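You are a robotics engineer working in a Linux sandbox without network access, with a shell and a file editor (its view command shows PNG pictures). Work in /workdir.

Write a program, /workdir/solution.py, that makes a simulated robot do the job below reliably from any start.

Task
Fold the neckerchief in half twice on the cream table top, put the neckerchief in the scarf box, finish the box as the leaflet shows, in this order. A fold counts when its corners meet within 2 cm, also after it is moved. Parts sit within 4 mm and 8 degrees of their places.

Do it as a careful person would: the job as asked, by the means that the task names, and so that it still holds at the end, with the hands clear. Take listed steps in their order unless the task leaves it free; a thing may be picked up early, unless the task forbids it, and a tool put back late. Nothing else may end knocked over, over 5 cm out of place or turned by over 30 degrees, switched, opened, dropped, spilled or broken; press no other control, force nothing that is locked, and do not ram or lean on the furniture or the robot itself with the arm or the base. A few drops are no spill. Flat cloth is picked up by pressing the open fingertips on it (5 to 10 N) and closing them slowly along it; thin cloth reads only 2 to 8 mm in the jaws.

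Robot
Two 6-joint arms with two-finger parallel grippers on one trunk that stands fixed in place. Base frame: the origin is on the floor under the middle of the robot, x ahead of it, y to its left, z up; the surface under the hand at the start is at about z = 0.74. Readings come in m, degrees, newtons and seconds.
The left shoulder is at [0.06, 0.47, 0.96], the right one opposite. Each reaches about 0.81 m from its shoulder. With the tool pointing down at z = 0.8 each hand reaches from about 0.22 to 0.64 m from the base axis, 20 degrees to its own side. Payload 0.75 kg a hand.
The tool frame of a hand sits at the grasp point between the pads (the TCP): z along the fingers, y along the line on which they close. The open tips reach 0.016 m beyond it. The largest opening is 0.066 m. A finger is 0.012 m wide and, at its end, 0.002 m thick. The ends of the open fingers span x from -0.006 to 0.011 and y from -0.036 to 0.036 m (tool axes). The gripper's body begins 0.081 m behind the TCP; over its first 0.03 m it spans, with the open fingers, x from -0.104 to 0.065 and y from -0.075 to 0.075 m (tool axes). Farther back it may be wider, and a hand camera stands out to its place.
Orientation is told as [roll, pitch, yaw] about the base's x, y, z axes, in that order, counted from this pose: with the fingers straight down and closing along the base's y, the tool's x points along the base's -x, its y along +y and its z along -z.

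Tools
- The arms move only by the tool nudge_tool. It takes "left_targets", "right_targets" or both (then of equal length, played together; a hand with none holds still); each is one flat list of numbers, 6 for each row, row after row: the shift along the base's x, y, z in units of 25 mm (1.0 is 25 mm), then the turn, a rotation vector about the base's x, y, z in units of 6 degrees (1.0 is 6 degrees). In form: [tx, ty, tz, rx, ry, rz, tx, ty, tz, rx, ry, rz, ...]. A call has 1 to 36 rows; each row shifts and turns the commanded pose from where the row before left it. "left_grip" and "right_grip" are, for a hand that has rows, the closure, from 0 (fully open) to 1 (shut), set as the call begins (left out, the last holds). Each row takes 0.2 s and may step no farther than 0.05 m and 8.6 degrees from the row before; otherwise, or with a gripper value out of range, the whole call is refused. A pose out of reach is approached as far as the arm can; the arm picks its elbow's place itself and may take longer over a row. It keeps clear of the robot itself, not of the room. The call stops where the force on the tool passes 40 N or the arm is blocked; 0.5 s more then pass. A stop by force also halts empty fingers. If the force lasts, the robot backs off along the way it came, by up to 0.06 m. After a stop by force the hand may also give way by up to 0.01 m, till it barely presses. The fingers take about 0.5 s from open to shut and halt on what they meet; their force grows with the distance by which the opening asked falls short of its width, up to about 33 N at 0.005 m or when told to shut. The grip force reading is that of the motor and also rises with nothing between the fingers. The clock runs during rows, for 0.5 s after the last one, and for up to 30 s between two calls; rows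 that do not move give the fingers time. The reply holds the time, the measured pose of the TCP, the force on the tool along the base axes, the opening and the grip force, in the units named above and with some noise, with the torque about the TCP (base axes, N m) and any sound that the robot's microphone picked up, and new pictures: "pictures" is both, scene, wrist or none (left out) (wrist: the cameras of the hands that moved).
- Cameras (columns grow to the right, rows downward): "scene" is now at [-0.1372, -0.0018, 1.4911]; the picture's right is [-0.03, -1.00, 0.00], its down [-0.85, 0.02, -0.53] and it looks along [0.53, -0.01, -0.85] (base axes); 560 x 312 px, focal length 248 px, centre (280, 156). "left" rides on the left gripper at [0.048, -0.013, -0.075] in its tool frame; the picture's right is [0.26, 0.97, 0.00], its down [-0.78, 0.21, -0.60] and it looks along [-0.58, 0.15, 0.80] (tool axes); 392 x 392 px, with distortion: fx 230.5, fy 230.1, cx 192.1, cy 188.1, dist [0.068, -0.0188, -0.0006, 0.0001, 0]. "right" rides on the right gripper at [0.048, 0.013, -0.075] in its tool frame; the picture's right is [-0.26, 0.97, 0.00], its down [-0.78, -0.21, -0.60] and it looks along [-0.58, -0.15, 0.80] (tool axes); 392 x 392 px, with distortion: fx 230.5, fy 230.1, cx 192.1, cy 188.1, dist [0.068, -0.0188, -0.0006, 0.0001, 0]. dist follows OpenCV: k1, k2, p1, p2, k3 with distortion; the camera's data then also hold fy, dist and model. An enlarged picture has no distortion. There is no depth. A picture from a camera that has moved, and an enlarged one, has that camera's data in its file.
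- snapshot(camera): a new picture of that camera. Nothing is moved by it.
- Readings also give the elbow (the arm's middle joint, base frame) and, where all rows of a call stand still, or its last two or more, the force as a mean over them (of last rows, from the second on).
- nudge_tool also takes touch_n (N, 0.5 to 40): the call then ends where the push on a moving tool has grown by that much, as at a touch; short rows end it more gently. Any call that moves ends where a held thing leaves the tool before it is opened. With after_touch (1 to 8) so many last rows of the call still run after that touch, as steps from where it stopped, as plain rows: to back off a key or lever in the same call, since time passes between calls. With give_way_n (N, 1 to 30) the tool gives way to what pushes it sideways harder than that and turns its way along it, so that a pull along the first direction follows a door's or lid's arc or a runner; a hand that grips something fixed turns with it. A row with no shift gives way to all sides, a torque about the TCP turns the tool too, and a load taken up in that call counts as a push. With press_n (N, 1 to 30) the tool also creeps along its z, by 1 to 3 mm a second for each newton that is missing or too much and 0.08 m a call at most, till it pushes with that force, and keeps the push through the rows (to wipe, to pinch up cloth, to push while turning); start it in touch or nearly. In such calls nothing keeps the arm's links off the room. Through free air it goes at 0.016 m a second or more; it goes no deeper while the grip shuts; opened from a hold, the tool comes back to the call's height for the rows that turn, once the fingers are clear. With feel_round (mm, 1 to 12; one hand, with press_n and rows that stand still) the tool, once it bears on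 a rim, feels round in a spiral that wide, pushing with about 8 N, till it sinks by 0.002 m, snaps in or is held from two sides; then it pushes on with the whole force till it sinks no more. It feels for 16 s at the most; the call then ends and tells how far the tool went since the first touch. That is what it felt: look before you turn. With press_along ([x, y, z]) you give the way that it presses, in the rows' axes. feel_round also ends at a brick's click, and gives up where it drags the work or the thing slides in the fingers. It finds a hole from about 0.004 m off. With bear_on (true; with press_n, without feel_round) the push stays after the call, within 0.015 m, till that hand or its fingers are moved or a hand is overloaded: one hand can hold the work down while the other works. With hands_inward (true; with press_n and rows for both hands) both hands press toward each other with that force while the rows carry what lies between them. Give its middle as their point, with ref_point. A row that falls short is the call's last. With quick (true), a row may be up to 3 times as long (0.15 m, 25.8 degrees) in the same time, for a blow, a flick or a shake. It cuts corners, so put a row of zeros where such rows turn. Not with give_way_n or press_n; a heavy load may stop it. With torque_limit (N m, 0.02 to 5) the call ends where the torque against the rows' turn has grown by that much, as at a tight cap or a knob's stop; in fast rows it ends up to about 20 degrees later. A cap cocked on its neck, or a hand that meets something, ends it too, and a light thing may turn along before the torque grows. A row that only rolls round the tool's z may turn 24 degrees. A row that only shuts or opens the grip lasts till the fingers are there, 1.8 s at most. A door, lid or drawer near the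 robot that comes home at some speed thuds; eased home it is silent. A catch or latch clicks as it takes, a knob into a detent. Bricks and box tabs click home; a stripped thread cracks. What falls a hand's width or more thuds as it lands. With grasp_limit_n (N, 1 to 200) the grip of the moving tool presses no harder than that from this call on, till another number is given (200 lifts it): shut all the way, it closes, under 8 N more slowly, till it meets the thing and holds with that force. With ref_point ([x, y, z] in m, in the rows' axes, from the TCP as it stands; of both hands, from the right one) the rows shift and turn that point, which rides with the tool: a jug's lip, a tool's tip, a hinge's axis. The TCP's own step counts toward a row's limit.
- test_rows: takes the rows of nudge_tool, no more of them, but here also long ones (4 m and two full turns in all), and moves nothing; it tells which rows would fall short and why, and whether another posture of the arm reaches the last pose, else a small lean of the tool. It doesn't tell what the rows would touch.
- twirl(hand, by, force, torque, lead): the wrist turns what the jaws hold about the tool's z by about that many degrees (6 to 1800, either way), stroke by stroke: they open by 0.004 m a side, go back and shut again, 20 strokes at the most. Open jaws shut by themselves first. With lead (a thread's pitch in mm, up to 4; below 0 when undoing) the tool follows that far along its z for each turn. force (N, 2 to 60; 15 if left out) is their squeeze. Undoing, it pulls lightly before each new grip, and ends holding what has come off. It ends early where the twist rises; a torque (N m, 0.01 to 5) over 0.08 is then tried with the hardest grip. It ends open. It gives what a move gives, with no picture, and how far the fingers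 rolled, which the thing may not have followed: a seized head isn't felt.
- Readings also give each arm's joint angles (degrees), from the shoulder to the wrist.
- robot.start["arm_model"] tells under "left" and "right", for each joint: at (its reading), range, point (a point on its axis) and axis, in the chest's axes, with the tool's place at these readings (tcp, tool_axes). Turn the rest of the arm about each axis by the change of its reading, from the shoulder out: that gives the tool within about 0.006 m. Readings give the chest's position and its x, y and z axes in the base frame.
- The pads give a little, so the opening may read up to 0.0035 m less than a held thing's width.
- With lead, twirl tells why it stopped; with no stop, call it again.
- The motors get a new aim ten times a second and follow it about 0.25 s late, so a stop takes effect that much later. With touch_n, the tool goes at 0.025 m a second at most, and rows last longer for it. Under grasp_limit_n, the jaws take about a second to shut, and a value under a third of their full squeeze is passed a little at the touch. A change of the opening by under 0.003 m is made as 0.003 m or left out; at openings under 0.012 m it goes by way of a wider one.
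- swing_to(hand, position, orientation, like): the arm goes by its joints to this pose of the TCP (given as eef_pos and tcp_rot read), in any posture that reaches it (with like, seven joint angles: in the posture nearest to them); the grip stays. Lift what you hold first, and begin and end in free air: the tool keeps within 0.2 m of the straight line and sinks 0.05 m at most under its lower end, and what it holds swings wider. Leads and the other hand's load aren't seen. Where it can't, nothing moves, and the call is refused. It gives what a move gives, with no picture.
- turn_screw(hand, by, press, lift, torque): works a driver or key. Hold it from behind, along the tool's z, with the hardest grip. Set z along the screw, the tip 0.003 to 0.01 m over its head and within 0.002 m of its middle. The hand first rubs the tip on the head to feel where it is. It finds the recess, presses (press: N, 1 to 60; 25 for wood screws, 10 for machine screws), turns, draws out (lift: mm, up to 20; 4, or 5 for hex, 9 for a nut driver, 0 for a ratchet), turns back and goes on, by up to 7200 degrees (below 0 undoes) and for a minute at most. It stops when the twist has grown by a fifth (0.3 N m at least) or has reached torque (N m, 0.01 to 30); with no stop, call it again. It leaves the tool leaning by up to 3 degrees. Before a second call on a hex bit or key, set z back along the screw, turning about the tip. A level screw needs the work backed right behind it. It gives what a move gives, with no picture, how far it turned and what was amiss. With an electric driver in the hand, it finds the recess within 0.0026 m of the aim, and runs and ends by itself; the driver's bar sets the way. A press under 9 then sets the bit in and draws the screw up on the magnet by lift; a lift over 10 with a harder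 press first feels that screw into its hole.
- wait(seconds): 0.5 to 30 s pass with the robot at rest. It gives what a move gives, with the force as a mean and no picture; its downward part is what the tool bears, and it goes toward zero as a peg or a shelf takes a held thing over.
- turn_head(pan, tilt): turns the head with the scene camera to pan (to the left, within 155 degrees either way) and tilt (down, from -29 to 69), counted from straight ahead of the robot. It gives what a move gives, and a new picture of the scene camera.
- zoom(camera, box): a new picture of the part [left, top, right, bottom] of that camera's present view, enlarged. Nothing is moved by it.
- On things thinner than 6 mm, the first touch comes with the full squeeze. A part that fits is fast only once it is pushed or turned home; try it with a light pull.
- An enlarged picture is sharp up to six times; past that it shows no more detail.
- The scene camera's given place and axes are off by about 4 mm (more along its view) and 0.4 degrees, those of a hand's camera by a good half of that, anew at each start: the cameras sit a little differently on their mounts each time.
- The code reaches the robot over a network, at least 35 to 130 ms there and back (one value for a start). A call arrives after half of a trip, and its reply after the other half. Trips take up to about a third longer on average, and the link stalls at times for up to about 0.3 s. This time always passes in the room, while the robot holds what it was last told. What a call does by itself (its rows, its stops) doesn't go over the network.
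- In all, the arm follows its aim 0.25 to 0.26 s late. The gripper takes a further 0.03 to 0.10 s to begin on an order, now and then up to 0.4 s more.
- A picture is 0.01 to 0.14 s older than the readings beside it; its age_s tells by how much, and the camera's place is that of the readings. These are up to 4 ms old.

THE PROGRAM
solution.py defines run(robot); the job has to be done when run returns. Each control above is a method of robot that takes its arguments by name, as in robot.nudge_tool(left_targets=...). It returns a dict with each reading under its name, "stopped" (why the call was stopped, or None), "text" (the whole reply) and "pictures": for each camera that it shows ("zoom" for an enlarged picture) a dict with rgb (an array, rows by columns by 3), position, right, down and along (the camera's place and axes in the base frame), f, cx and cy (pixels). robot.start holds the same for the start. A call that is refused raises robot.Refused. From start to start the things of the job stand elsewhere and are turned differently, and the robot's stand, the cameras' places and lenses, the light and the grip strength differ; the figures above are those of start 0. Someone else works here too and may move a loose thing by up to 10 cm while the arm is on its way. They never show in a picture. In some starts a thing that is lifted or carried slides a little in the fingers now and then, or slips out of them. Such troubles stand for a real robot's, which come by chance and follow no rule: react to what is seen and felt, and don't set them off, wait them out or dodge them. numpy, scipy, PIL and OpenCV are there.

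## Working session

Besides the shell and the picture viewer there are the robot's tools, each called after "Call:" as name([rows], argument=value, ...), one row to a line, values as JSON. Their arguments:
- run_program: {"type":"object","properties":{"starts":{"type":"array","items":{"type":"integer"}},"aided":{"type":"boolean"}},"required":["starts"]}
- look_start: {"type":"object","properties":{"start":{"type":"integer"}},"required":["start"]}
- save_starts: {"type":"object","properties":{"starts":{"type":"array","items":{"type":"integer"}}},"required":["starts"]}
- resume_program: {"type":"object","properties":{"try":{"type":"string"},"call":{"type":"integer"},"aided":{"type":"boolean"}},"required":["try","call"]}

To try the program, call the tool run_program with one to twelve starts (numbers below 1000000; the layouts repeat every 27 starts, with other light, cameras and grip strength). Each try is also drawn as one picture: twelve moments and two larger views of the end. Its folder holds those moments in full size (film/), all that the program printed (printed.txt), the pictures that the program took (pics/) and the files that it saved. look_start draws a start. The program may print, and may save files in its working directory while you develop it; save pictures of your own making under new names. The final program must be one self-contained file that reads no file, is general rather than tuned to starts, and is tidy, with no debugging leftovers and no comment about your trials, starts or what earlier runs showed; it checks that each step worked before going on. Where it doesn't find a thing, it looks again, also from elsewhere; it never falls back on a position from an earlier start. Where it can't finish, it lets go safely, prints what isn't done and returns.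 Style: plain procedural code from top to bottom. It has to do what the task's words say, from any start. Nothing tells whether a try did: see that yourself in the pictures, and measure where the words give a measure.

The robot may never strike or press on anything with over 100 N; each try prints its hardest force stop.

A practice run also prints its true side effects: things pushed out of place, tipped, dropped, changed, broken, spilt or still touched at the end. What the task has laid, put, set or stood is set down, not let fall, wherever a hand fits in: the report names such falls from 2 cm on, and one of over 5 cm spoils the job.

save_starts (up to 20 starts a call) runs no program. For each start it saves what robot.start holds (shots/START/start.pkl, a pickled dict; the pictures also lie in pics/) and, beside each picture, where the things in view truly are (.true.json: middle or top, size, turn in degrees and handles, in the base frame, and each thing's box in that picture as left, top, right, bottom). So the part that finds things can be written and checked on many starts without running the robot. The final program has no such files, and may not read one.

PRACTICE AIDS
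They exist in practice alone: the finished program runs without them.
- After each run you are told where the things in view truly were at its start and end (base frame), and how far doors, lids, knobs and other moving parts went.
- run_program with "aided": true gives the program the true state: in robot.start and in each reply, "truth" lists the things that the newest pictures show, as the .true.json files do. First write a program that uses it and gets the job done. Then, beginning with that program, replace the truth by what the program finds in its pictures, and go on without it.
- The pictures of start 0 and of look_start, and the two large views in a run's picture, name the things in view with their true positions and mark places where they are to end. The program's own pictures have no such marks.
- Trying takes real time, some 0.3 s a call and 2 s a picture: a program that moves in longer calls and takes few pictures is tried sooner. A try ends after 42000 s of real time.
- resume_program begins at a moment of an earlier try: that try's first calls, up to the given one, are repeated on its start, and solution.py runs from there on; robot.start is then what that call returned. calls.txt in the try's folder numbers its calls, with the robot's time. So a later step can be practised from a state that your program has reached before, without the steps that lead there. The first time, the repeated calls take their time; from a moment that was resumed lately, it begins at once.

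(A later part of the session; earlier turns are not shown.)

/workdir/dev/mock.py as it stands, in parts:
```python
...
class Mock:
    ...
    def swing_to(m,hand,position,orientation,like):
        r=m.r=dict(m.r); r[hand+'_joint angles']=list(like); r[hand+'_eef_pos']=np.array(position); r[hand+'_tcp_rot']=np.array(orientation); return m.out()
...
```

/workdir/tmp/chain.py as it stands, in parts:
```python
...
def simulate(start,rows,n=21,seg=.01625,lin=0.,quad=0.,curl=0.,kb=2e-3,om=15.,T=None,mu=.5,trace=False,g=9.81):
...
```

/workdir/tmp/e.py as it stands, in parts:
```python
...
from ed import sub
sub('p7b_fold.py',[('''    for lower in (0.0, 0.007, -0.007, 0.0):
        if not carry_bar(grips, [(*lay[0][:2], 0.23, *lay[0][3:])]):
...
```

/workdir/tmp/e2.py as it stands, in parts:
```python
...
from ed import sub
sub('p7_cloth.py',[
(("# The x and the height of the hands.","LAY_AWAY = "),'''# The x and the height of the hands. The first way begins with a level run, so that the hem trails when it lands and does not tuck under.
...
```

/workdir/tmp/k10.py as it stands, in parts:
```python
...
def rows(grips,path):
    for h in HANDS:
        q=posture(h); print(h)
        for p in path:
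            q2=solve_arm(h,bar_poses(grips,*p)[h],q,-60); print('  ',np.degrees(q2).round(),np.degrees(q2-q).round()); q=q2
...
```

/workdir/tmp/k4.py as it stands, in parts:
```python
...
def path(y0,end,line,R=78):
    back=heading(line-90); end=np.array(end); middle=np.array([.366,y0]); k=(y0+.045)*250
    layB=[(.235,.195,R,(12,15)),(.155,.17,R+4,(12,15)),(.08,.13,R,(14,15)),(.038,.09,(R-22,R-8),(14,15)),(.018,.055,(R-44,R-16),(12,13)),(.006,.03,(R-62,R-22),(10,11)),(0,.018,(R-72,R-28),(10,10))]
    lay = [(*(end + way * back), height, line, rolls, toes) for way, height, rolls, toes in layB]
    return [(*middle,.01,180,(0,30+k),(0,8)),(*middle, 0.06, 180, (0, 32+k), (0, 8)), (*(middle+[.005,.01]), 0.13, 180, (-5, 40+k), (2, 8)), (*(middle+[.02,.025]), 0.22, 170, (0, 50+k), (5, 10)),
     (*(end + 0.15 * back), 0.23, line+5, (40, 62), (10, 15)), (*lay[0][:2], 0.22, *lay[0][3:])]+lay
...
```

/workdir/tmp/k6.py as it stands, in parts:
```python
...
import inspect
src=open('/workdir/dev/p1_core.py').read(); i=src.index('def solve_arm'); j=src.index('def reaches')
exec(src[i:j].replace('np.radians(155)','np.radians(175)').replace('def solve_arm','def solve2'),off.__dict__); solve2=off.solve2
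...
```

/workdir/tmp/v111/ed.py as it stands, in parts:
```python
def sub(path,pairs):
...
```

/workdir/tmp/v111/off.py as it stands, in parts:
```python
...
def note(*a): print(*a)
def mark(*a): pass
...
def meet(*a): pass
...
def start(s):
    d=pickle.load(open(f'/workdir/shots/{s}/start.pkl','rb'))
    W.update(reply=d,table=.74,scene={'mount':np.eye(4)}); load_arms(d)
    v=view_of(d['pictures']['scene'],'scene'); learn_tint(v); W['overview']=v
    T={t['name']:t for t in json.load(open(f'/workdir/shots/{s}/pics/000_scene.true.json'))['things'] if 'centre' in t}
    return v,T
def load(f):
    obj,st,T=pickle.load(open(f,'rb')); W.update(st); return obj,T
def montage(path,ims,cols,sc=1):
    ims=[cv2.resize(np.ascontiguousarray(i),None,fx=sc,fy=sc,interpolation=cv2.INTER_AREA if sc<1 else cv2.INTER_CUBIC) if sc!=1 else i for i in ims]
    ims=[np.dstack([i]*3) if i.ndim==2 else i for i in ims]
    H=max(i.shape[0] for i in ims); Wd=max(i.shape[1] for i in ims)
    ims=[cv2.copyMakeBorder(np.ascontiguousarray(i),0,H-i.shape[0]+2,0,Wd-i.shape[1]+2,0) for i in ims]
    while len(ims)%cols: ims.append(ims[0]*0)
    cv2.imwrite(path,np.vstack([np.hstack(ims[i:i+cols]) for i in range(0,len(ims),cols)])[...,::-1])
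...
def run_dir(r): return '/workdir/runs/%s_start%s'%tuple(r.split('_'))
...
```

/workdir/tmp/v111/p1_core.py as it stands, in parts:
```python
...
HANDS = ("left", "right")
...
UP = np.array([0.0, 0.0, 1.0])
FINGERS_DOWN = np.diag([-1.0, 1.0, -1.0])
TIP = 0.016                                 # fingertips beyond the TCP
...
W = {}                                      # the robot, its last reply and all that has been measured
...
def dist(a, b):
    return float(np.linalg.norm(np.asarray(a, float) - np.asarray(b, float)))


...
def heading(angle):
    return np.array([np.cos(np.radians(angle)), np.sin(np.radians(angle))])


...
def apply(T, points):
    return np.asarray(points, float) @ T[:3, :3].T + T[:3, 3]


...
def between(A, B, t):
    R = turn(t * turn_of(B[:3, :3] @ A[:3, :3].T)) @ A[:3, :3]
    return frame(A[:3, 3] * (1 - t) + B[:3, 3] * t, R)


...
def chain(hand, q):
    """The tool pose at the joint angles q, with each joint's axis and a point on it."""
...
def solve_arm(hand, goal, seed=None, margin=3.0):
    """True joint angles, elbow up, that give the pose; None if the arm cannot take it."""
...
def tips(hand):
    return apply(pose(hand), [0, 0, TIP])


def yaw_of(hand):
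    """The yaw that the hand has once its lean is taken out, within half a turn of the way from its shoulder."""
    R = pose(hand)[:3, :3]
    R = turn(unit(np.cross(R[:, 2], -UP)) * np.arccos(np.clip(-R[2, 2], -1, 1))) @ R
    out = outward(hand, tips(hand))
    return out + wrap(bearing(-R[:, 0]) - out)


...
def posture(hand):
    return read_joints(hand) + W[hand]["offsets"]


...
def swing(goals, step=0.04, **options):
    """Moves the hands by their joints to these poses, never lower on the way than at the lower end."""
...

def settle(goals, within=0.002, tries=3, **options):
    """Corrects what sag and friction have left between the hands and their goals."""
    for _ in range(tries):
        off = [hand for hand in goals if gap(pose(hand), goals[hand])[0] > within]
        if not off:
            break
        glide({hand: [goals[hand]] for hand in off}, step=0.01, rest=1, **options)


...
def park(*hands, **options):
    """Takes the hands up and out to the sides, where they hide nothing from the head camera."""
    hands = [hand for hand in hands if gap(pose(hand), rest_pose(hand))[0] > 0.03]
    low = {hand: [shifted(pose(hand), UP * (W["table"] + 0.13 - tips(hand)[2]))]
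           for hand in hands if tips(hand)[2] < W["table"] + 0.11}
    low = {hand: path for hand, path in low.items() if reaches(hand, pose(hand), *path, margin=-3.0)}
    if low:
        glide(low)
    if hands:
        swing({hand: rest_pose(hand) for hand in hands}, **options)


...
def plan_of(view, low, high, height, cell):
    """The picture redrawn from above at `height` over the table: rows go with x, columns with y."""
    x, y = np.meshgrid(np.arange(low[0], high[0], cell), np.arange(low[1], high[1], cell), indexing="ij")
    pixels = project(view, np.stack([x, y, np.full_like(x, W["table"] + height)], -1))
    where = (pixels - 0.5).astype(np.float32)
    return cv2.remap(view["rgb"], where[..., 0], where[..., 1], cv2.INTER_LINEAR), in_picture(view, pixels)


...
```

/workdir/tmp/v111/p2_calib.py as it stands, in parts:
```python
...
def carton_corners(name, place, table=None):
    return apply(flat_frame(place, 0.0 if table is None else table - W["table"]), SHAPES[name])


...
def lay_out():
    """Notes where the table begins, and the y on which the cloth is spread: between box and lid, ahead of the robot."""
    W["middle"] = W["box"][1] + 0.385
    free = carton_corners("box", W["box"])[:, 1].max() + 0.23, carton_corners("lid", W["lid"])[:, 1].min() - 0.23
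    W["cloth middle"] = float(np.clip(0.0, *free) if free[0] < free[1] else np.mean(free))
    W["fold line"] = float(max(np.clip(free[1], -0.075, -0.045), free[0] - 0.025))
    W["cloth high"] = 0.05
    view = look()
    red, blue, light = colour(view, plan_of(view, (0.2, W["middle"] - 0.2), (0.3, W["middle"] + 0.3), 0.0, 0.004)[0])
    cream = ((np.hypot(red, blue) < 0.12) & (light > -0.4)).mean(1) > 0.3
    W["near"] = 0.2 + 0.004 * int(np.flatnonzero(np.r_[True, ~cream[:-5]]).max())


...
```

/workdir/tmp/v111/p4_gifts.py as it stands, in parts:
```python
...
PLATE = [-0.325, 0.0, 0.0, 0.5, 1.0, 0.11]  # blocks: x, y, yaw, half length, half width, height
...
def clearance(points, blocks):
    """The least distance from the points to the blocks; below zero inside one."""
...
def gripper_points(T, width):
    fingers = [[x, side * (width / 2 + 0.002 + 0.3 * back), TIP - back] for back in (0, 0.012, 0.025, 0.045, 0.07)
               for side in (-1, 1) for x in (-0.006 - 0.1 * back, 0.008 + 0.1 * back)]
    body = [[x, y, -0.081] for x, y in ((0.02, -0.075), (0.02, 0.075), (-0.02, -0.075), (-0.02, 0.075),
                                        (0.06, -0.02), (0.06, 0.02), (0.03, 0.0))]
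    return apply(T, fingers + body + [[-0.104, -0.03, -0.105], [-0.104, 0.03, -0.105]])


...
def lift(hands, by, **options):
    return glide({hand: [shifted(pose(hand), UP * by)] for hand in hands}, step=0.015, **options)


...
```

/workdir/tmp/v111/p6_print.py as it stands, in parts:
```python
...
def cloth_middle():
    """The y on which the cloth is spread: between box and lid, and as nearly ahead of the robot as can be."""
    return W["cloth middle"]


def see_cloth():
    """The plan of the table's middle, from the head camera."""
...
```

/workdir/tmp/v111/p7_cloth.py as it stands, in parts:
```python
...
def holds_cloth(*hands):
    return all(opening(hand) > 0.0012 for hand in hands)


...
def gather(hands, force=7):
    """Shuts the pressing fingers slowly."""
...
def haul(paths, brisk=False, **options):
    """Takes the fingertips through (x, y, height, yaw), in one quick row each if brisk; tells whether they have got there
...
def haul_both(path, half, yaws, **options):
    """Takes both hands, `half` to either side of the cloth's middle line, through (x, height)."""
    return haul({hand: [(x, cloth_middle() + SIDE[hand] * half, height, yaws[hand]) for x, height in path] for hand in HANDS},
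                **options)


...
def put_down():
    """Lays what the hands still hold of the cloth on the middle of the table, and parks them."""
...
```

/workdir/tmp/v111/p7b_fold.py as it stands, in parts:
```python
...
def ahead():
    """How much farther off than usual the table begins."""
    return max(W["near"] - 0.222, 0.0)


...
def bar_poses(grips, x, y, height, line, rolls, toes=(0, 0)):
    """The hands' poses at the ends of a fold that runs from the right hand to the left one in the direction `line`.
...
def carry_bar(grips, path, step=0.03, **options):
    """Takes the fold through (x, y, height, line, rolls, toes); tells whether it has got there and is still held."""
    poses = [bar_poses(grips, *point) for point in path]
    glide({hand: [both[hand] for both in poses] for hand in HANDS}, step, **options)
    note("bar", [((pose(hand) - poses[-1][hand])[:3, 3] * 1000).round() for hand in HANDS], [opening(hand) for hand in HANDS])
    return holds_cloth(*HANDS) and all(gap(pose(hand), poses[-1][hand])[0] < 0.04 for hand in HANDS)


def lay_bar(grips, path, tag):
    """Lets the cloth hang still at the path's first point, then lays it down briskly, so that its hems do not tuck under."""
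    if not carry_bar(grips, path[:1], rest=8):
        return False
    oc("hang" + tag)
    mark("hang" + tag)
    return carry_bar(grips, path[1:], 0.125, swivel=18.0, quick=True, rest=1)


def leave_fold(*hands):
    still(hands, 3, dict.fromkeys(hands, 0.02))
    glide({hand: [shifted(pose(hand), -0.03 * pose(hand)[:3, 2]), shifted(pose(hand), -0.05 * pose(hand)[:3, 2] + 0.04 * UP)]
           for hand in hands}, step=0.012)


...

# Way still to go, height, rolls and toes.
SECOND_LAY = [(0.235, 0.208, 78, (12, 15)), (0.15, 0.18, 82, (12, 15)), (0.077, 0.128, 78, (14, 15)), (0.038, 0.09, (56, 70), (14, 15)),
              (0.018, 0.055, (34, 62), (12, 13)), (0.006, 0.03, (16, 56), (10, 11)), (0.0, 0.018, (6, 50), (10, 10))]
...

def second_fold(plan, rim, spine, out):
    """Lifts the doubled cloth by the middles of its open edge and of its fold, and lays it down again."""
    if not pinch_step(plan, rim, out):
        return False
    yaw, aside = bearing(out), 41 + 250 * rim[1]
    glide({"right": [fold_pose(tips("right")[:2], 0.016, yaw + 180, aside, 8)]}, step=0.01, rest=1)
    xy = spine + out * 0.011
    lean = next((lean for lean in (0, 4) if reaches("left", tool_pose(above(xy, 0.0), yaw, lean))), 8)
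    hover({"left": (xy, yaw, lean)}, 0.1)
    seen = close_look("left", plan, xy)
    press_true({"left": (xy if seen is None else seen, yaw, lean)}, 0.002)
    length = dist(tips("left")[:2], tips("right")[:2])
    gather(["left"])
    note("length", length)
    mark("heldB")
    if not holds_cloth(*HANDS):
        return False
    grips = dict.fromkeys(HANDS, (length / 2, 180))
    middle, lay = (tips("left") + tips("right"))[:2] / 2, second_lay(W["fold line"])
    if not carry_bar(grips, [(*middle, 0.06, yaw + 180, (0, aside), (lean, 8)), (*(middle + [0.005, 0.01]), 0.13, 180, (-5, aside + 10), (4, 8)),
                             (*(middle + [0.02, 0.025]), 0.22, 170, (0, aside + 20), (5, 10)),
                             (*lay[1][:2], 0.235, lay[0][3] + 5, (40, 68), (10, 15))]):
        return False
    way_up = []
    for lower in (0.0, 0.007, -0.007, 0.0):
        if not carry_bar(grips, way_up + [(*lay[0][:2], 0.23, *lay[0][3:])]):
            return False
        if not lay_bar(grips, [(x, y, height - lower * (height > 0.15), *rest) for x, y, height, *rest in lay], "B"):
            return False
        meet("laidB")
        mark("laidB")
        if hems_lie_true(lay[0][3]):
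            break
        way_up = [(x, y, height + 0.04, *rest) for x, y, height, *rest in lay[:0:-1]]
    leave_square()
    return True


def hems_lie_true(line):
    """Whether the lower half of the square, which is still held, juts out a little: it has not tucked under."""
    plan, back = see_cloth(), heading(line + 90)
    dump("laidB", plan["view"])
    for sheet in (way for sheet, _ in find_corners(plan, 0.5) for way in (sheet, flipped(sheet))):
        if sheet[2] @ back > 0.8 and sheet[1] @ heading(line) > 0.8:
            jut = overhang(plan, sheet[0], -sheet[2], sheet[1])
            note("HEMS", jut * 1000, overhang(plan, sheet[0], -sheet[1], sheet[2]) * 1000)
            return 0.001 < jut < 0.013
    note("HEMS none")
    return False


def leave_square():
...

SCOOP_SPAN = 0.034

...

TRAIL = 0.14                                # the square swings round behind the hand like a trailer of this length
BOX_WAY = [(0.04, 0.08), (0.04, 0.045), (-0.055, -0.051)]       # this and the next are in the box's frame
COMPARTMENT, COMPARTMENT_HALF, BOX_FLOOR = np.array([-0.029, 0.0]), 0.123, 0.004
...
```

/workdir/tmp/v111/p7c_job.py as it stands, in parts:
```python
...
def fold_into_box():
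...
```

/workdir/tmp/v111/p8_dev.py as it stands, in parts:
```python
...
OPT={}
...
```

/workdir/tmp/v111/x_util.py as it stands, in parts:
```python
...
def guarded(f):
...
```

```bash
cd /workdir; cat > tmp/k12.py <<'E'
import sys; sys.path.insert(0,'/workdir/dev')
from off import *
st,n=pickle.load(open('/workdir/runs/111_start2/mark_269_heldB.pkl','rb')); W.update(st)
g=dict.fromkeys(HANDS,(.094,180))
LAY=[(.235,.21,78),(.105,.175,75),(.035,.085,62),(.008,.035,50),(0,.018,42)]
for line in (90,100,110,120):
  for end in ((.36,-.07),(.36,.02),(.36,.11)):
    q={'left':np.radians([45,30,92,-118,36,43.]),'right':np.radians([46,32,92,61,-39,43.])}; out={h:[] for h in HANDS}
    prev=bar_poses(g,.59,0,.24,90,80,(12,12))
    for k,(way,hh,roll) in enumerate(LAY):
        P=bar_poses(g,*(np.array(end)+way*heading(line-90)),hh,line,roll,(12,12))
        for h in HANDS:
            q0=q[h]
            for t in np.linspace(0,1,8)[1:]:
                q[h]=None if q[h] is None else solve_arm(h,between(prev[h],P[h],t),q[h],-90)
            if q[h] is None: out[h].append('X'); continue
            d=np.degrees(q[h]); out[h].append(('e%.0f f%.0f p%.0f'%tuple(d[2:5]) if k in(0,4) else '')+(' d%.0f'%np.degrees(abs(q[h]-q0)).max() if k else '')+(' P%.0f'%(1000*clearance(gripper_points(P[h],0),np.array([PLATE]))) if k==4 else ''))
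        prev=P
    print(line,end,'L',','.join(out['left']),'| R',','.join(out['right']))
E
python3 tmp/k12.py
```

```text
90 (0.36, -0.07) L e73 f-106 p40, d22, d9, d9,e100 f-77 p34 d10 P63 | R e103 f45 p-38, d22, d9, d10,e130 f65 p-30 d9 P63
90 (0.36, 0.02) L e94 f-125 p39, d21, d8, d10,e120 f-101 p31 d8 P63 | R e86 f64 p-39, d21, d8, d10,e111 f91 p-31 d8 P63
90 (0.36, 0.11) L e109 f-143 p38, d23, d10, d10,e137 f-127 p32 d9 P63 | R e60 f84 p-41, d24, d10, d11,e88 f113 p-36 d11 P63
100 (0.36, -0.07) L e79 f-101 p51, d14, d11, d9,e95 f-67 p43 d8 P47 | R e97 f31 p-31, d27, d8, d10,e130 f42 p-26 d10 P81
100 (0.36, 0.02) L e100 f-115 p48, d16, d10, d10,e117 f-84 p38 d8 P47 | R e79 f55 p-29, d28, d8, d10,e113 f74 p-23 d10 P81
100 (0.36, 0.11) L e115 f-130 p46, d18, d10, d11,e135 f-106 p36 d9 P47 | R e50 f86 p-29, d35, d9, d12,e92 f105 p-26 d15 P81
110 (0.36, -0.07) L e84 f-95 p62, d15, d12, d9,e88 f-59 p53 d6 P30 | R e90 f12 p-24, d31, d10, d9,e129 f16 p-22 d10 P103
110 (0.36, 0.02) L e104 f-105 p58, d18, d11, d10,e111 f-71 p45 d7 P30 | R e70 f42 p-19, d35, d10, d10,e113 f51 p-16 d9 P103
110 (0.36, 0.11) L e119 f-118 p54, d21, d10, d11,e131 f-87 p41 d8 P30 | R e33 f103 p-19, d57, d11, d14,e93 f98 p-17 d24 P103
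120 (0.36, -0.07) L e86 f-88 p72, d15, d13, d9,e78 f-51 p63 d6 P17 | R e82 f-14 p-21, d35, d11, d9,e126 f-14 p-20 d10 P127
120 (0.36, 0.02) L e107 f-96 p67, d18, d12, d10,e104 f-60 p54 d7 P17 | R e60 f14 p-10, d41, d12, d10,e111 f12 p-11 d10 P127
120 (0.36, 0.11) L e123 f-107 p62, d22, d11, d11,e125 f-72 p47 d8 P17 | R X,X,X,X,X
```

```bash
cd /workdir; cat dev/ed.py; cat dev/build.py; sed -n 1,60p dev/p4_gifts.py; grep -n "def lift" -A12 dev/p4_gifts.py; grep -n "def unload" -A16 dev/p4_gifts.py;  grep -n "def clear_the_table" -B32 -A26 dev/p4_gifts.py
```

```text
def sub(path,pairs):
    path='/workdir/dev/'+path; s=open(path).read()
    for a,b in pairs:
        if isinstance(a,tuple):
            i=s.index(a[0]); j=s.index(a[1],i) if a[1] else len(s); s=s[:i]+b+s[j:]
        else:
            assert a in s,a; s=s.replace(a,b)
    open(path,'w').write(s)
"""build.py main_file [mark.pkl] : concatenates dev/p*.py + main into solution.py"""
import sys,glob,zlib,base64,pickle
parts=sorted(glob.glob('/workdir/dev/p[1-7]*.py'))+['/workdir/dev/p8_dev.py']
src=''.join(open(p).read() for p in parts)
st={}
for f in sys.argv[2:]:
    b=open(f,'rb').read(); s,n=pickle.loads(b); print(f.split('/')[-2],'resume at call',n)
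    s={k:v for k,v in s.items() if k!='overview'}; s['reply']={k:v for k,v in s['reply'].items() if k!='pictures'}
    st[tuple(s['reply']['left_joint angles'])+(s['reply']['time_s'],)]=base64.b64encode(zlib.compress(pickle.dumps((s,n)))).decode()
src+="STATE = %r\n"%st+open("/workdir/dev/x_util.py").read()+open(sys.argv[1]).read()
compile(src,'solution.py','exec')
open('/workdir/solution.py','w').write(src)


# ---------------------------------------------------------------- room for the hands

PLATE = [-0.325, 0.0, 0.0, 0.5, 1.0, 0.11]  # blocks: x, y, yaw, half length, half width, height


def carton_blocks(name):
    length, width, _ = SHAPES[name][0]
    if name == "box":
        return np.array([[*W["box"], length, width, BOX_HIGH]])
    return np.array([[*W["lid"], length, width, LID_HIGH], [*W["lid"], 0.04, 0.07, 0.052]])


def box_parts():
    """The box's four walls and the insert with the pockets."""
    length, width, _ = SHAPES["box"][0]
    parts = [(x, 0, 0.002, width, BOX_HIGH) for x in (-length, length)] + [(0, y, length, 0.002, BOX_HIGH) for y in (-width, width)]
    parts += [(POCKET_ROW, 0, 0.029, width, POCKET_TOP - 0.003)]
    return np.array([[*apply(flat_frame(W["box"]), [x, y, 0])[:2], W["box"][2], *rest] for x, y, *rest in parts])


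def blocks_but(*skipped):
    """All that stands in the way, but for the named things."""
    blocks = [[PLATE]] + [carton_blocks(name) for name in SHAPES if name not in skipped]
    blocks += [[[*xy, 0, 0.017, 0.017, 0.035]] for name, xy in W["gifts"].items() if name not in skipped]
    blocks += [[[*xy, 0, 0.01, 0.01, W["cloth high"]]] for xy in W["cloth"] if "cloth" not in skipped]
    return np.vstack(blocks)


def clearance(points, blocks):
    """The least distance from the points to the blocks; below zero inside one."""
    d = np.asarray(points)[:, None] - np.c_[blocks[:, :2], W["table"] + blocks[:, 5]]
    c, s = heading(blocks[:, 2])
    out = np.stack([abs(d[..., 0] * c + d[..., 1] * s) - blocks[:, 3],
                    abs(d[..., 1] * c - d[..., 0] * s) - blocks[:, 4], d[..., 2]], -1)
    return float((np.linalg.norm(np.maximum(out, 0), axis=-1) + np.minimum(out.max(-1), 0)).min())


def gripper_points(T, width):
    fingers = [[x, side * (width / 2 + 0.002 + 0.3 * back), TIP - back] for back in (0, 0.012, 0.025, 0.045, 0.07)
               for side in (-1, 1) for x in (-0.006 - 0.1 * back, 0.008 + 0.1 * back)]
    body = [[x, y, -0.081] for x, y in ((0.02, -0.075), (0.02, 0.075), (-0.02, -0.075), (-0.02, 0.075),
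                                        (0.06, -0.02), (0.06, 0.02), (0.03, 0.0))]
    return apply(T, fingers + body + [[-0.104, -0.03, -0.105], [-0.104, 0.03, -0.105]])


def touch_down(hand, force=3.0, **options):
    return still([hand], 4, press_n=force, press_along=[0, 0, -1], **options)


def lift(hands, by, **options):
    return glide({hand: [shifted(pose(hand), UP * by)] for hand in hands}, step=0.015, **options)


def back_off(hand, by):
    """Draws the fingers back along their own line."""
    glide({hand: [shifted(pose(hand), -by * pose(hand)[:3, 2])]}, step=0.015)


52:def lift(hands, by, **options):
53-    return glide({hand: [shifted(pose(hand), UP * by)] for hand in hands}, step=0.015, **options)
54-
55-
56-def back_off(hand, by):
57-    """Draws the fingers back along their own line."""
58-    glide({hand: [shifted(pose(hand), -by * pose(hand)[:3, 2])]}, step=0.015)
59-
60-
61-def sink(hand, goal, stalls):
62-    """Lowers the hand in short steps straight over its goal, till it is there or has stalled so many times in a row.
63-
64-    Steps that never go back up keep the joints' friction, and with it the hand's place, steady.
95:def unload():
96-    """Sets down, straight under the hands, a gift or the lid that they still hold."""
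97-    for hand in HANDS:
98-        if opening(hand) > 0.015 and W["reply"][hand + "_gripper_force"] > 5:
99-            sink(hand, shifted(pose(hand), UP * (W["table"] + 0.008 - tips(hand)[2])), 3)
100-            release(hand)
101-
102-
103-def over_all(hand, goal, **options):
104-    """Takes the empty hand to a pose by a way that passes over everything on the table."""
105-    for T in (pose(hand), goal):
106-        short = W["table"] + 0.11 - apply(T, [0, 0, TIP])[2]
107-        high = shifted(T, UP * short)
108-        if short > 0.01 and reaches(hand, high):
109-            swing({hand: high}, step=0.035)
110-    swing({hand: goal}, step=0.03, **options)
111-
294-    return True
295-
296-
297-def locate_gift(name):
298-    """A gift that the last survey has found, from closer by; None if it is not there."""
299-    xy, close = W["gifts"].get(name), W.pop("seen close", None)
300-    if xy is not None and close is not None and close["name"] == name and dist(close["place"][:2], xy) < 0.025:
301-        return close
302-    return None if xy is None else gift_in(look_at([above(xy, 0.015)], 0.04), name, xy, 0.035)
303-
304-
305-def search_gift(name):
306-    """Looks with the hands' cameras for a gift that the head camera does not show."""
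307-    for hand, xy in (("right", W["box"][:2] + [0.12, 0.0]), ("right", W["box"][:2] + [-0.05, 0.1]), ("left", W["lid"][:2] + [0.1, 0.0]),
308-                     ("left", (0.45, cloth_middle()))):
309-        poses = (aimed_pose(hand, above(xy, 0.0), outward(hand, xy), lean, 0.34) for lean in (15, 30, 0, 45))
310-        T = next((T for T in poses if reaches(hand, T)), None)
311-        if T is not None:
312-            swing({hand: T}, rest=2, pictures="wrist", grips={hand: JAWS})
313-            gift = gift_in(hand_view(hand), name, xy, 0.3)
314-            park(hand)
315-            if gift is not None:
316-                return gift
317-    return None
318-
319-
320-def in_cloth_zone(xy, margin=0.0):
321-    """Whether the cloth passes here as it is spread, folded and drawn into the box."""
322-    x, y = xy[0] - margin, xy[1]
323-    return (x < 0.74 and abs(y - cloth_middle()) < 0.29 + margin) or (x < W["box"][0] + 0.25 and W["box"][1] - 0.05 - margin < y < cloth_middle())
324-
325-
326:def clear_the_table():
327-    """Moves the gifts that stand where the cloth is to be spread to one side."""
328-    stays = []
329-    for attempt in range(14):
330-        survey()
331-        inside = [name for name, xy in W["gifts"].items() if in_cloth_zone(xy) and stays.count(name) < 2]
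332-        if not inside:
333-            return
334-        name = min(inside, key=lambda name: (stays.count(name), W["gifts"][name][0]))
335-        gift = locate_gift(name)
336-        hands = [] if gift is None else sorted(HANDS, key=lambda hand: any_grip(hand, gift)[1] + 1.5 * (hand == "left"))
337-        if not any(move_gift(hand, gift, lambda xy: np.inf if in_cloth_zone(xy, 0.03) else
338-                             3 * dist(xy, gift["place"][:2]) + 20 * max(dist(xy, shoulder(hand)[:2]) - 0.53, 0)) for hand in hands):
339-            stays.append(name)
340-
341-
342-def pocket_place(name):
343-    return np.r_[apply(flat_frame(W["box"]), [POCKET_ROW, GIFTS[name][3], 0])[:2], W["box"][2] + 90]
344-
345-
346-def push_home(hand, held, goal, rim, home):
347-    """Sets what the hand holds over its seat, whose rim and floor are at these heights, and pushes it in."""
348-    def height():
349-        return (pose(hand) @ held)[2, 3] - W["table"]
350-
351-    def seat(height):
352-        return flat_frame(goal, height) @ np.linalg.inv(held)
```

```bash
cd /workdir; python3 - <<'E'
import sys; sys.path.insert(0,'dev')
from ed import sub
sub('p1_core.py',[('''def settle(goals''','''def cross_wrist(hand, pitch):
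    """Bends the wrist through its straight position to this angle, while the fingertips keep their place."""
    q = posture(hand)
    place = apply(chain(hand, q)[0], [0, 0, TIP]) + 0.01 * UP
    q[4] = np.radians(pitch)
    for _ in range(10):
        T, axes, points = chain(hand, q)
        tip = apply(T, [0, 0, TIP])
        q[:3] += np.linalg.solve(np.cross(axes[:3], tip - points[:3]).T, place - tip)
    q -= W[hand]["offsets"]
    T = chain(hand, q)[0]
    angles = Rotation.from_matrix(T[:3, :3] @ FINGERS_DOWN).as_euler("xyz", degrees=True)
    W["reply"] = W["robot"].swing_to(hand=hand, position=T[:3, 3].tolist(), orientation=angles.tolist(),
                                     like=np.insert(np.degrees(q), 2, 0).tolist())


def uncross_wrists(hands):
    for hand in hands:
        if posture(hand)[4] < 0:
            cross_wrist(hand, 25)


def settle(goals'''),
('''    if hands:
        swing({hand: rest_pose''','''    uncross_wrists(hands)
    if hands:
        swing({hand: rest_pose''')])
sub('p7_cloth.py',[('''        try:
            haul({hand: [(x, cloth_middle()''','''        try:
            uncross_wrists(holding)
            haul({hand: [(x, cloth_middle()''')])
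sub('p7b_fold.py',[
('0.125, swivel=18.0, quick=True','0.145, swivel=22.0, quick=True'),
(('# Way still to go','def second_fold'),'''SECOND_LAY = [(0.615, 0.212, 78), (0.485, 0.177, 74), (0.415, 0.087, 60), (0.388, 0.035, 48), (0.38, 0.018, 42)]
TRAIL = 0.14                                # the square swings round behind a hand like a trailer of this length


'''),
(('''    length = dist(tips("left")[:2], tips("right")[:2])
    gather''','SCOOP_SPAN = '),'''    length = dist(tips("left")[:2], tips("right")[:2])
    gather(["left"])
    note("length", length)
    mark("heldB")
    grips = dict.fromkeys(HANDS, (length / 2, 180))
    if holds_cloth(*HANDS) and turn_bar(grips, aside) and lay_bar(grips, second_lay(), "B"):
        meet("laidB")
        mark("laidB")
        leave_square()


def second_lay():
    return [(x + ahead(), W["box"][1] + 0.405, height, 93, roll, (12, 12)) for x, height, roll in SECOND_LAY]


def turn_bar(grips, aside):
    """Lifts a fold that runs away from the robot and turns it crosswise. The right wrist can follow only if it is bent over."""
    middle = (tips("left") + tips("right"))[:2] / 2
    lift(HANDS, 0.04)
    if not carry_bar(grips, [(*(middle + [0.005, 0.01]), 0.13, 180, (-5, aside + 10), (4, 8)),
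                             (*(middle + [0.02, 0.025]), 0.22, 170, (0, aside + 15), (5, 10)), (0.42, 0.0, 0.24, 140, (40, 60), (14, 10))]):
        return False
    cross_wrist("right", -16)
    x, y, _, *grip = second_lay()[0]
    return carry_bar(grips, [(0.48, y / 2, 0.245, 100, 68, (14, 8)), (x, y, 0.235, *grip)])


def leave_square():
    """Lets go of the square. The left hand first draws it round by its closed corner, till that points toward the robot."""
    leave_fold("right")
    park("right")
    meet("right off")
    xy, trailing, path = tips("left")[:2], -42.0, []
    twist = yaw_of("left") - trailing
    while trailing < 25:
        xy = xy - 0.012 * heading(trailing + 78)
        trailing += np.degrees(0.012 / TRAIL)
        path.append((*xy, 0.02, trailing + twist))
    haul({"left": path})
    leave_fold("left")


'''),
('TRAIL = 0.14                                # the square swings round behind the hand like a trailer of this length\nBOX_WAY','BOX_WAY'),
])
E
cat > dev/m_x.py <<'E'
def stag(tag):
    c=meet(tag)
    if c is not None: note('REL',(c[:,:2]-c[:,:2].mean(0)).T*1000,'len',c[:,0].mean()-tips('left')[0])
def main(V):
    grips=dict.fromkeys(HANDS,(.1832/2,180))
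    note(turn_bar(grips,51)); way_up=[]
    for rolls in ((78,74,60,48,42),(60,56,52,46,42),(92,90,70,52,42),(78,74,60,48,42)):
        lay=[(*p[:4],r,p[5]) for p,r in zip(second_lay(),rolls)]
        if way_up: carry_bar(grips,way_up+[(*lay[0][:2],.235,*lay[0][3:])])
        note(lay_bar(grips,lay,'B')); stag('laid'); V.append(see_cloth()['view'])
        way_up=[(x,y,h+.02,*rest) for x,y,h,*rest in lay[:0:-1]]
    leave_square(); put_down(); stag('left'); V.append(see_cloth()['view'])
    OPT.update(until=9999,steps=1)
    fold_into_box(); V.append(see_cloth()['view'])
run=guarded(main)
E
python3 dev/build.py dev/m_x.py runs/111_start2/mark_269_heldB.pkl; python3 dev/mock.py runs/111_start2/mark_269_heldB.pkl v | cut -c1-120 | head -32
```

```text
111_start2 resume at call 269
MOCK 270 left rows 3 q [65. 38. 85. -4. 57. 64.] step [0. 2. 0. 0. 2. 0.]
MOCK 270 right rows 3 q [40. 58. 62. 62. 49. -3.] step [0. 2. 1. 1. 1. 1.]
MOCK 271 left rows 16 q [ 72.  33.  66. -45.  91.  28.] step [1. 4. 4. 5. 4. 3.]
MOCK 271 right rows 16 q [37. 19. 98. 80. 21.  3.] step [0. 3. 5. 3. 3. 3.]
MOCK 273 left rows 13 q [  35.   24.  105. -137.   35.   56.] step [ 4.  4.  8. 11.  7.  4.]
MOCK 273 right rows 13 q [ 52.  53.  52.  90. -37.  10.] step [1. 6. 9. 2. 3. 4.]
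MOCK 274 left rows 9 q [  35.   27.  106. -141.   38.   60.] step [0. 3. 1. 3. 2. 4.]
MOCK 274 right rows 9 q [ 52.  54.  53.  86. -37.  15.] step [0. 2. 1. 4. 0. 5.]
MOCK 276 left rows 5 q [  54.   27.  135. -126.   31.   78.] step [13.  9. 23.  8. 12.  9.]
MOCK 276 right rows 5 q [ 68.  47.  86. 113. -35.  23.] step [11. 12. 28. 13. 11. 19.]
MOCK 279 left rows 13 q [ 33.  21.  97. -83.  20.   5.] step [ 4.  4.  8. 20.  7. 21.]
MOCK 279 right rows 13 q [ 50.  55.  35. 136. -44. -32.] step [ 3.  7. 16. 14.  5. 16.]
MOCK 280 left rows 9 q [ 33.  23.  98. -93.  19.  16.] step [ 0.  2.  2. 10.  0. 11.]
MOCK 280 right rows 9 q [ 50.  56.  39. 133. -41. -27.] step [0. 0. 4. 3. 3. 4.]
MOCK 282 left rows 5 q [  54.   27.  135. -126.   31.   78.] step [11. 12. 25. 16.  9. 28.]
MOCK 282 right rows 5 q [ 68.  47.  86. 113. -35.  23.] step [11. 17. 36. 19.  3. 31.]
MOCK 285 left rows 14 q [  35.   31.  107. -151.   54.   66.] step [ 2.  4.  4. 14.  5. 11.]
MOCK 285 right rows 14 q [ 52.  56.  55.  62. -44.  34.] step [ 2.  5.  6. 10.  2.  7.]
MOCK 286 left rows 9 q [  35.   34.  107. -152.   57.   69.] step [0. 3. 0. 1. 3. 2.]
MOCK 286 right rows 9 q [ 52.  59.  55.  60. -46.  36.] step [0. 2. 0. 2. 1. 3.]
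MOCK 288 left rows 5 q [  54.   27.  135. -126.   31.   78.] step [14.  5. 23. 11. 18.  7.]
MOCK 288 right rows 5 q [ 68.  47.  86. 113. -35.  23.] step [12. 10. 27. 19. 16. 14.]
MOCK 291 left rows 15 q [  35.   24.  105. -137.   35.   56.] step [3. 4. 6. 6. 7. 6.]
MOCK 291 right rows 15 q [ 52.  53.  52.  90. -37.  10.] step [ 3.  3.  9. 11.  5. 12.]
MOCK 292 left rows 9 q [  35.   27.  106. -141.   38.   60.] step [0. 3. 1. 3. 2. 4.]
MOCK 292 right rows 9 q [ 52.  54.  53.  86. -37.  15.] step [0. 2. 1. 4. 0. 5.]
MOCK 294 left rows 5 q [  54.   27.  135. -126.   31.   78.] step [13.  9. 23.  8. 12.  9.]
MOCK 294 right rows 5 q [ 68.  47.  86. 113. -35.  23.] step [11. 12. 28. 13. 11. 19.]
MOCK 298 right rows 8 q [ 71.  35.  93. 121. -39.  16.] step [1. 2. 2. 1. 1. 2.]
MOCK 299 right rows 2 q [ 71.  31.  92. 126. -42.   9.] step [0. 2. 1. 3. 1. 3.]
MOCK 301 right rows 25 q [-39.  -9. 105.   0.  82. -41.] step [4. 1. 0. 5. 2. 2.]
MOCK 303 left rows 20 q [59. 41. 85. -4. 55. 35.] step [ 2.  2.  5. 31.  8. 32.]
```

```bash
cd /workdir; python3 - <<'E'
import sys; sys.path.insert(0,'dev')
from ed import sub
sub('p7b_fold.py',[('W["box"][1] + 0.405','W["middle"]'),('[(0.615, 0.212, 78), (0.485, 0.177, 74), (0.415, 0.087, 60), (0.388, 0.035, 48), (0.38, 0.018, 42)]','[(0.61, 0.212, 78), (0.48, 0.177, 74), (0.412, 0.087, 60), (0.387, 0.035, 48), (0.38, 0.018, 42)]')])
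E
python3 dev/build.py dev/m_x.py runs/111_start2/mark_269_heldB.pkl; python3 dev/mock.py runs/111_start2/mark_269_heldB.pkl | cut -c1-120 | tail -8
```

```text
111_start2 resume at call 269
MOCK 276 right rows 5 q [ 67.  45.  91. 108. -33.  28.] step [12. 11. 26. 12. 11. 16.]
MOCK 282 left rows 5 q [  56.   29.  131. -120.   31.   74.] step [12. 12. 24. 15.  8. 27.]
MOCK 282 right rows 5 q [ 67.  45.  91. 108. -33.  28.] step [11. 14. 31. 17.  3. 29.]
MOCK 294 right rows 5 q [ 67.  45.  91. 108. -33.  28.] step [12. 11. 26. 12. 11. 16.]
MOCK 303 left rows 20 q [60. 43. 80. -4. 57. 36.] step [ 2.  2.  5. 28.  8. 28.]
EXC Traceback (most recent call last): | File "solution.py", line 2648, in run | try: f(V) | File "solution.py", line 26
```

Call:
resume_program(try="111_start2", call=269, aided=true)

```text
start 2: the program ran to its end; ended at 677 s after 130 calls; force stops 0; side effects: none; picture: runs/113_start2/film.png
truly, at the start (base frame, m): neckerchief middle [0.406, 0.063, 0.76], its own corners [[0.422, 0.143, 0.741], [0.341, 0.051, 0.741], [0.328, -0.071, 0.741], [0.514, 0.111, 0.742]], 23% lying open; cream table top top [0.56, 0.1, 0.74], turned -90.0 degrees; scarf box top [0.36, -0.285, 0.744], turned -90.0 degrees; scarf box lid middle [0.41, 0.489, 0.766], turned -90.0 degrees; scent bottle middle [0.627, 0.624, 0.756], turned 124.0 degrees; cedar block middle [0.454, 0.237, 0.755], turned 76.0 degrees; ring case middle [0.271, 0.223, 0.755], turned 82.0 degrees; guest soap middle [0.608, -0.227, 0.754], turned -61.0 degrees; lip balm middle [0.628, 0.02, 0.754], turned 34.0 degrees; scarf box middle [0.39, -0.285, 0.76], turned -90.0 degrees
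truly, at the end (base frame, m): neckerchief middle [0.431, 0.071, 0.744], its own corners [[0.578, 0.272, 0.743], [0.257, 0.249, 0.741], [0.244, -0.083, 0.741], [0.624, -0.107, 0.748]], 86% lying open; cream table top top [0.56, 0.1, 0.74], turned -90.0 degrees; scarf box top [0.36, -0.285, 0.744], turned -90.0 degrees; scarf box lid middle [0.41, 0.489, 0.766], turned -90.0 degrees; scent bottle middle [0.627, 0.624, 0.756], turned 124.0 degrees; cedar block middle [0.356, 0.68, 0.755], turned 135.0 degrees; ring case middle [0.255, 0.679, 0.755], turned 135.0 degrees; guest soap middle [0.585, -0.458, 0.754], turned -90.0 degrees; lip balm middle [0.455, 0.681, 0.754], turned 1.0 degrees
```

```bash
cd /workdir; cut -c1-170 runs/113_start2/log.txt | grep -v "MARK\|down\|pressed" | head -64
```

```text
460 #269 resumed 269 ['stopped', 'text', 'time_s', 'left_eef_pos', 'left_tcp_rot', 'left_ft_force']
465 #272 bar [array([ 3., -4.,  7.]), array([4., 8., 6.])] [0.0036, 0.0022]
470 #274 bar [array([-4.,  1., -3.]), array([-5.,  1.,  4.])] [0.0036, 0.0021]
470 #274 True
472 #275 bar [array([2., 2., 0.]), array([1., 2., 4.])] [0.0036, 0.0021]
472 #276 hangB [0.632 0.01  0.79  0.63  0.014 0.789 0.602 0.016 0.775 0.595 0.037 0.766] 0.07
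472 #277 quick rows 5 took 1.70 cpu 0.02
474 #277 bar [array([-2., -5., 10.]), array([-2., -5.,  4.])] [0.0035, 0.0021]
474 #277 True
474 #278 laid [0.527 0.014 0.747 0.524 0.01  0.742 0.53  0.015 0.742 0.526 0.027 0.74 ] 0.23
474 #278 laid MEET [(6, 2, 0), (7, 1, 0)] max 17
474 #278 REL [[ 0.25 -2.75  3.25 -0.75]
 [-2.5  -6.5  -1.5  10.5 ]] len 0.1536866132351805
477 #280 bar [array([ -1.,   1., -10.]), array([ 5.,  2., -9.])] [0.0035, 0.0021]
479 #281 bar [array([ 3., -2.,  4.]), array([  3.,  -1., -10.])] [0.0035, 0.0021]
479 #282 hangB [0.639 0.027 0.769 0.638 0.03  0.769 0.611 0.03  0.759 0.6   0.049 0.757] 0.07
479 #283 quick rows 5 took 1.80 cpu 0.02
481 #283 bar [array([0., 3., 6.]), array([-5.,  1., 22.])] [0.0035, 0.0021]
481 #283 True
481 #284 laid [ 0.503 -0.004  0.744  0.502 -0.003  0.742  0.507 -0.001  0.741  0.497  0.009  0.741] 0.22
481 #284 laid MEET [(2, 1, 0), (5, 2, 1)] max 15
481 #284 REL [[ 0.75 -0.25  4.75 -5.25]
 [-4.25 -3.25 -1.25  8.75]] len 0.1267401692648079
484 #286 bar [array([ -3.,  -2., -12.]), array([  2.,   0., -14.])] [0.0035, 0.0022]
487 #287 bar [array([ 1., -2.,  1.]), array([ 2., -1.,  5.])] [0.0035, 0.0022]
487 #288 hangB [0.637 0.007 0.794 0.637 0.014 0.792 0.615 0.013 0.774 0.601 0.039 0.761] 0.07
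487 #289 quick rows 5 took 1.70 cpu 0.02
489 #289 bar [array([-4.,  4.,  2.]), array([-9., -3., -7.])] [0.0034, 0.0021]
489 #289 True
489 #290 laid [0.518 0.004 0.742 0.517 0.008 0.742 0.526 0.007 0.741 0.528 0.027 0.741] 0.24
489 #290 laid MEET [(4, 1, 0), (9, 2, 0)] max 25
489 #290 REL [[-4.25 -5.25  3.75  5.75]
 [-7.5  -3.5  -4.5  15.5 ]] len 0.15131600967805903
492 #292 bar [array([ 3., -2., -1.]), array([7., 2., 4.])] [0.0035, 0.0022]
495 #293 bar [array([ 4., -1.,  5.]), array([4., 0., 6.])] [0.0035, 0.0022]
495 #294 hangB [ 0.636 -0.013  0.828  0.64   0.015  0.79   0.621  0.016  0.774  0.599  0.074  0.741] 0.09
495 #295 quick rows 5 took 1.70 cpu 0.01
496 #295 bar [array([-3.,  3.,  2.]), array([-7., -2.,  0.])] [0.0034, 0.0021]
496 #295 True
496 #296 laid [ 0.493 -0.013  0.741  0.53   0.014  0.741  0.538  0.017  0.742  0.547  0.064  0.741] 0.27
496 #296 laid MEET [(9, 2, 1), (46, 1, 0)] max 94
496 #296 REL [[-34.    3.   11.   20. ]
 [-33.5  -6.5  -3.5  43.5]] len 0.15485258801278518
508 #303 right off [ 0.494 -0.013  0.741  0.53   0.014  0.741  0.538  0.017  0.742  0.547  0.064  0.741] 0.27
508 #303 right off MEET [(9, 2, 1), (45, 1, 0)] max 93
513 #304 haul [array([ 0.,  6., -4.])] [0.0034]
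527 #309 left [0.55  0.069 0.741 0.542 0.112 0.741 0.543 0.121 0.741 0.505 0.15  0.741] 0.28
527 #309 left MEET [(9, 2, 1), (44, 1, 0)] max 93
527 #309 REL [[ 15.   7.   8. -30.]
 [-44.  -1.   8.  37.]] len 0.2308251467666717
527 #314 NODES 1 8
527 #315 STATE [0.55  0.069 0.741 0.542 0.112 0.741 0.543 0.121 0.741 0.505 0.15  0.741] 0.28
527 #315 STATE MEET [(9, 2, 1), (44, 1, 0)] max 93
527 #315 TWICE [ -1.983   2.65   34.761 -48.077] 0.26640368178829715
527 #315 STEP spread_from_heap
527 #315 HOLD left corner [0.521 0.05 ] -37 12 cost 2.2 twist 136
541 #316 close look left [-4.073 -2.807] 0.01
555 #326 pinched [('left', 0.0021)]
556 #327 lifted [0.0021]
564 #328 haul [array([10., -8., 15.])] [0.0021]
570 #329 haul [array([-4.,  5., -0.])] [0.0021]
570 #331 TRAILED [0.601 0.212 1.001 0.441 0.199 0.743 0.25  0.05  0.741 0.473 0.215 0.741] 0.32
570 #331 TRAILED MEET [(36, 3, 1), (242, 2, 1)] max 466
570 #331 HOLD right corner [0.277 0.062] -29 0 cost 0.2 twist -46
```

```bash
cd /workdir; cat tmp/xv.py; cat > tmp/xp.py <<'E'
import sys; sys.path.insert(0,'/workdir/dev')
from off import *
# xp.py RUN_S x0 x1 y0 y1 cols [from to] : plans of the views in the x dump
V,T=load(glob.glob(run_dir(sys.argv[1])+'/*_x.pkl')[0]); x0,x1,y0,y1=map(float,sys.argv[2:6])
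V=V[int(sys.argv[7]):int(sys.argv[8])] if len(sys.argv)>7 else V
montage('/workdir/tmp/a.png',[plan_of(v,(x0,y0),(x1,y1),.003,.001)[0][::-1,::-1] for v in V],int(sys.argv[6]))
E
python3 tmp/xp.py 113_2 .27 .62 -.06 .26 3 0 5
```

```text
import sys; sys.path.insert(0,'dev')
from off import *
d=sorted(glob.glob('runs/%s*'%sys.argv[1]))[-1]
V,T=load(glob.glob(d+'/*_x.pkl')[0])
ims=[v['rgb'][:, 110:450] if v['rgb'].shape[1]>400 else v['rgb'][:312,26:366] for v in V]+[load(f)[0]['rgb'][:312,26:366] for f in sorted(glob.glob(d+'/*peek*.pkl'))]
montage('tmp/a.png',ims,int(sys.argv[2]),float(sys.argv[3]))
```

View /workdir/tmp/a.png

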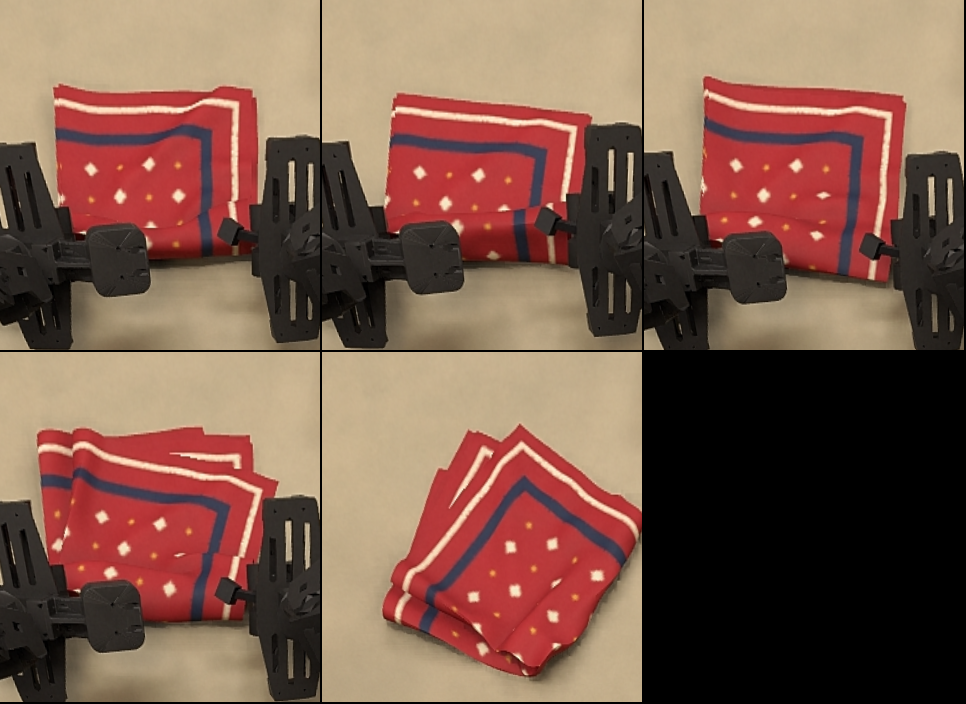

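```bash
cd /workdir; cat > tmp/chain9.py <<'E'
import sys; sys.path.insert(0,'/workdir/tmp')
from chain import *
np.set_printoptions(precision=3,suppress=True,linewidth=200)
L=11*.01625
C={'113':[(.48,-.035),(.412,-.125),(.387,-.177),(.38,-.194)],
 'a':[(.48,-.035),(.385,-.117),(.34,-.172),(.32,-.194)],
 'b':[(.48,-.045),(.375,-.125),(.335,-.175),(.32,-.194)],
 'c':[(.485,-.055),(.38,-.14),(.335,-.18),(.32,-.194)],
 'd':[(.49,-.04),(.39,-.135),(.34,-.18),(.32,-.194)],
 'e':[(.50,-.04),(.40,-.125),(.345,-.175),(.32,-.194)],
 'f':[(.48,-.06),(.37,-.145),(.33,-.185),(.32,-.194)],
}
st=np.array([[.61,0.]]*len(C)); rows=np.array(list(C.values()))
print(list(C))
for g,lin in((7.5,2),(9.81,2)):
  for clear in (.012,.022,.04):
    up=L+clear; r=rows+[0,up]; r[...,1]=np.maximum(r[...,1]-(up-.212)*(-rows[...,1]/.194),.016)
    o=simulate(st+[0,up],r,n=11,lin=lin,g=g,curl=.8,T=1.5); print(g,clear,'slope',-o['slope'].round(),'len',o['len'])
E
python3 tmp/chain9.py
```

```text
['113', 'a', 'b', 'c', 'd', 'e', 'f']
7.5 0.012 slope [-72. -71. -71. -53. -63. -52. -17.] len [0.141 0.165 0.162 0.175 0.175 0.175 0.175]
7.5 0.022 slope [-74. -68. -71. -68. -67. -61. -70.] len [0.137 0.16  0.157 0.175 0.175 0.175 0.171]
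7.5 0.04 slope [-71. -60. -66. -71. -67. -62. -74.] len [0.131 0.153 0.149 0.169 0.172 0.174 0.164]
9.81 0.012 slope [-56. -56. -55. -28. -51. -45. -15.] len [0.139 0.168 0.168 0.175 0.175 0.175 0.175]
9.81 0.022 slope [-56. -54. -57. -53. -53. -48. -55.] len [0.133 0.161 0.161 0.175 0.175 0.175 0.175]
9.81 0.04 slope [-54. -49. -52. -56. -51. -46. -59.] len [0.124 0.15  0.15  0.173 0.175 0.175 0.169]
```

```bash
cd /workdir; cat > tmp/lay2.py <<'E'
import sys; sys.path.insert(0,'/workdir/dev')
from off import *
out=[]
for s in range(27):
    v,T=start(s); b=T['scarf box']; l=T['scarf box lid']
    if s==0: print(l.keys())
    yaw=[v for k,v in l.items() if 'turn' in k][0]+90
    e=carton_corners('lid',np.r_[l['centre'][:2],yaw])[:,1].min(); out.append((round(b['centre'][1]+.124,3),round(e,3),s,round(b['centre'][0],3),[round(v) for k,v in b.items() if 'turn' in k][0]))
for o in sorted(out): print('%.3f %.3f L%d x%.3f %d'%o,end=' | ')
E
python3 tmp/lay2.py
```

```text
dict_keys(['name', 'centre', 'size', 'yaw', 'tilt', 'foot_top_z', 'box'])Traceback (most recent call last):
  File "/workdir/tmp/lay2.py", line 7, in <module>
    yaw=[v for k,v in l.items() if 'turn' in k][0]+90
        ~~~~~~~~~~~~~~~~~~~~~~~~~~~~~~~~~~~~~~~^^^
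IndexError: list index out of range
```

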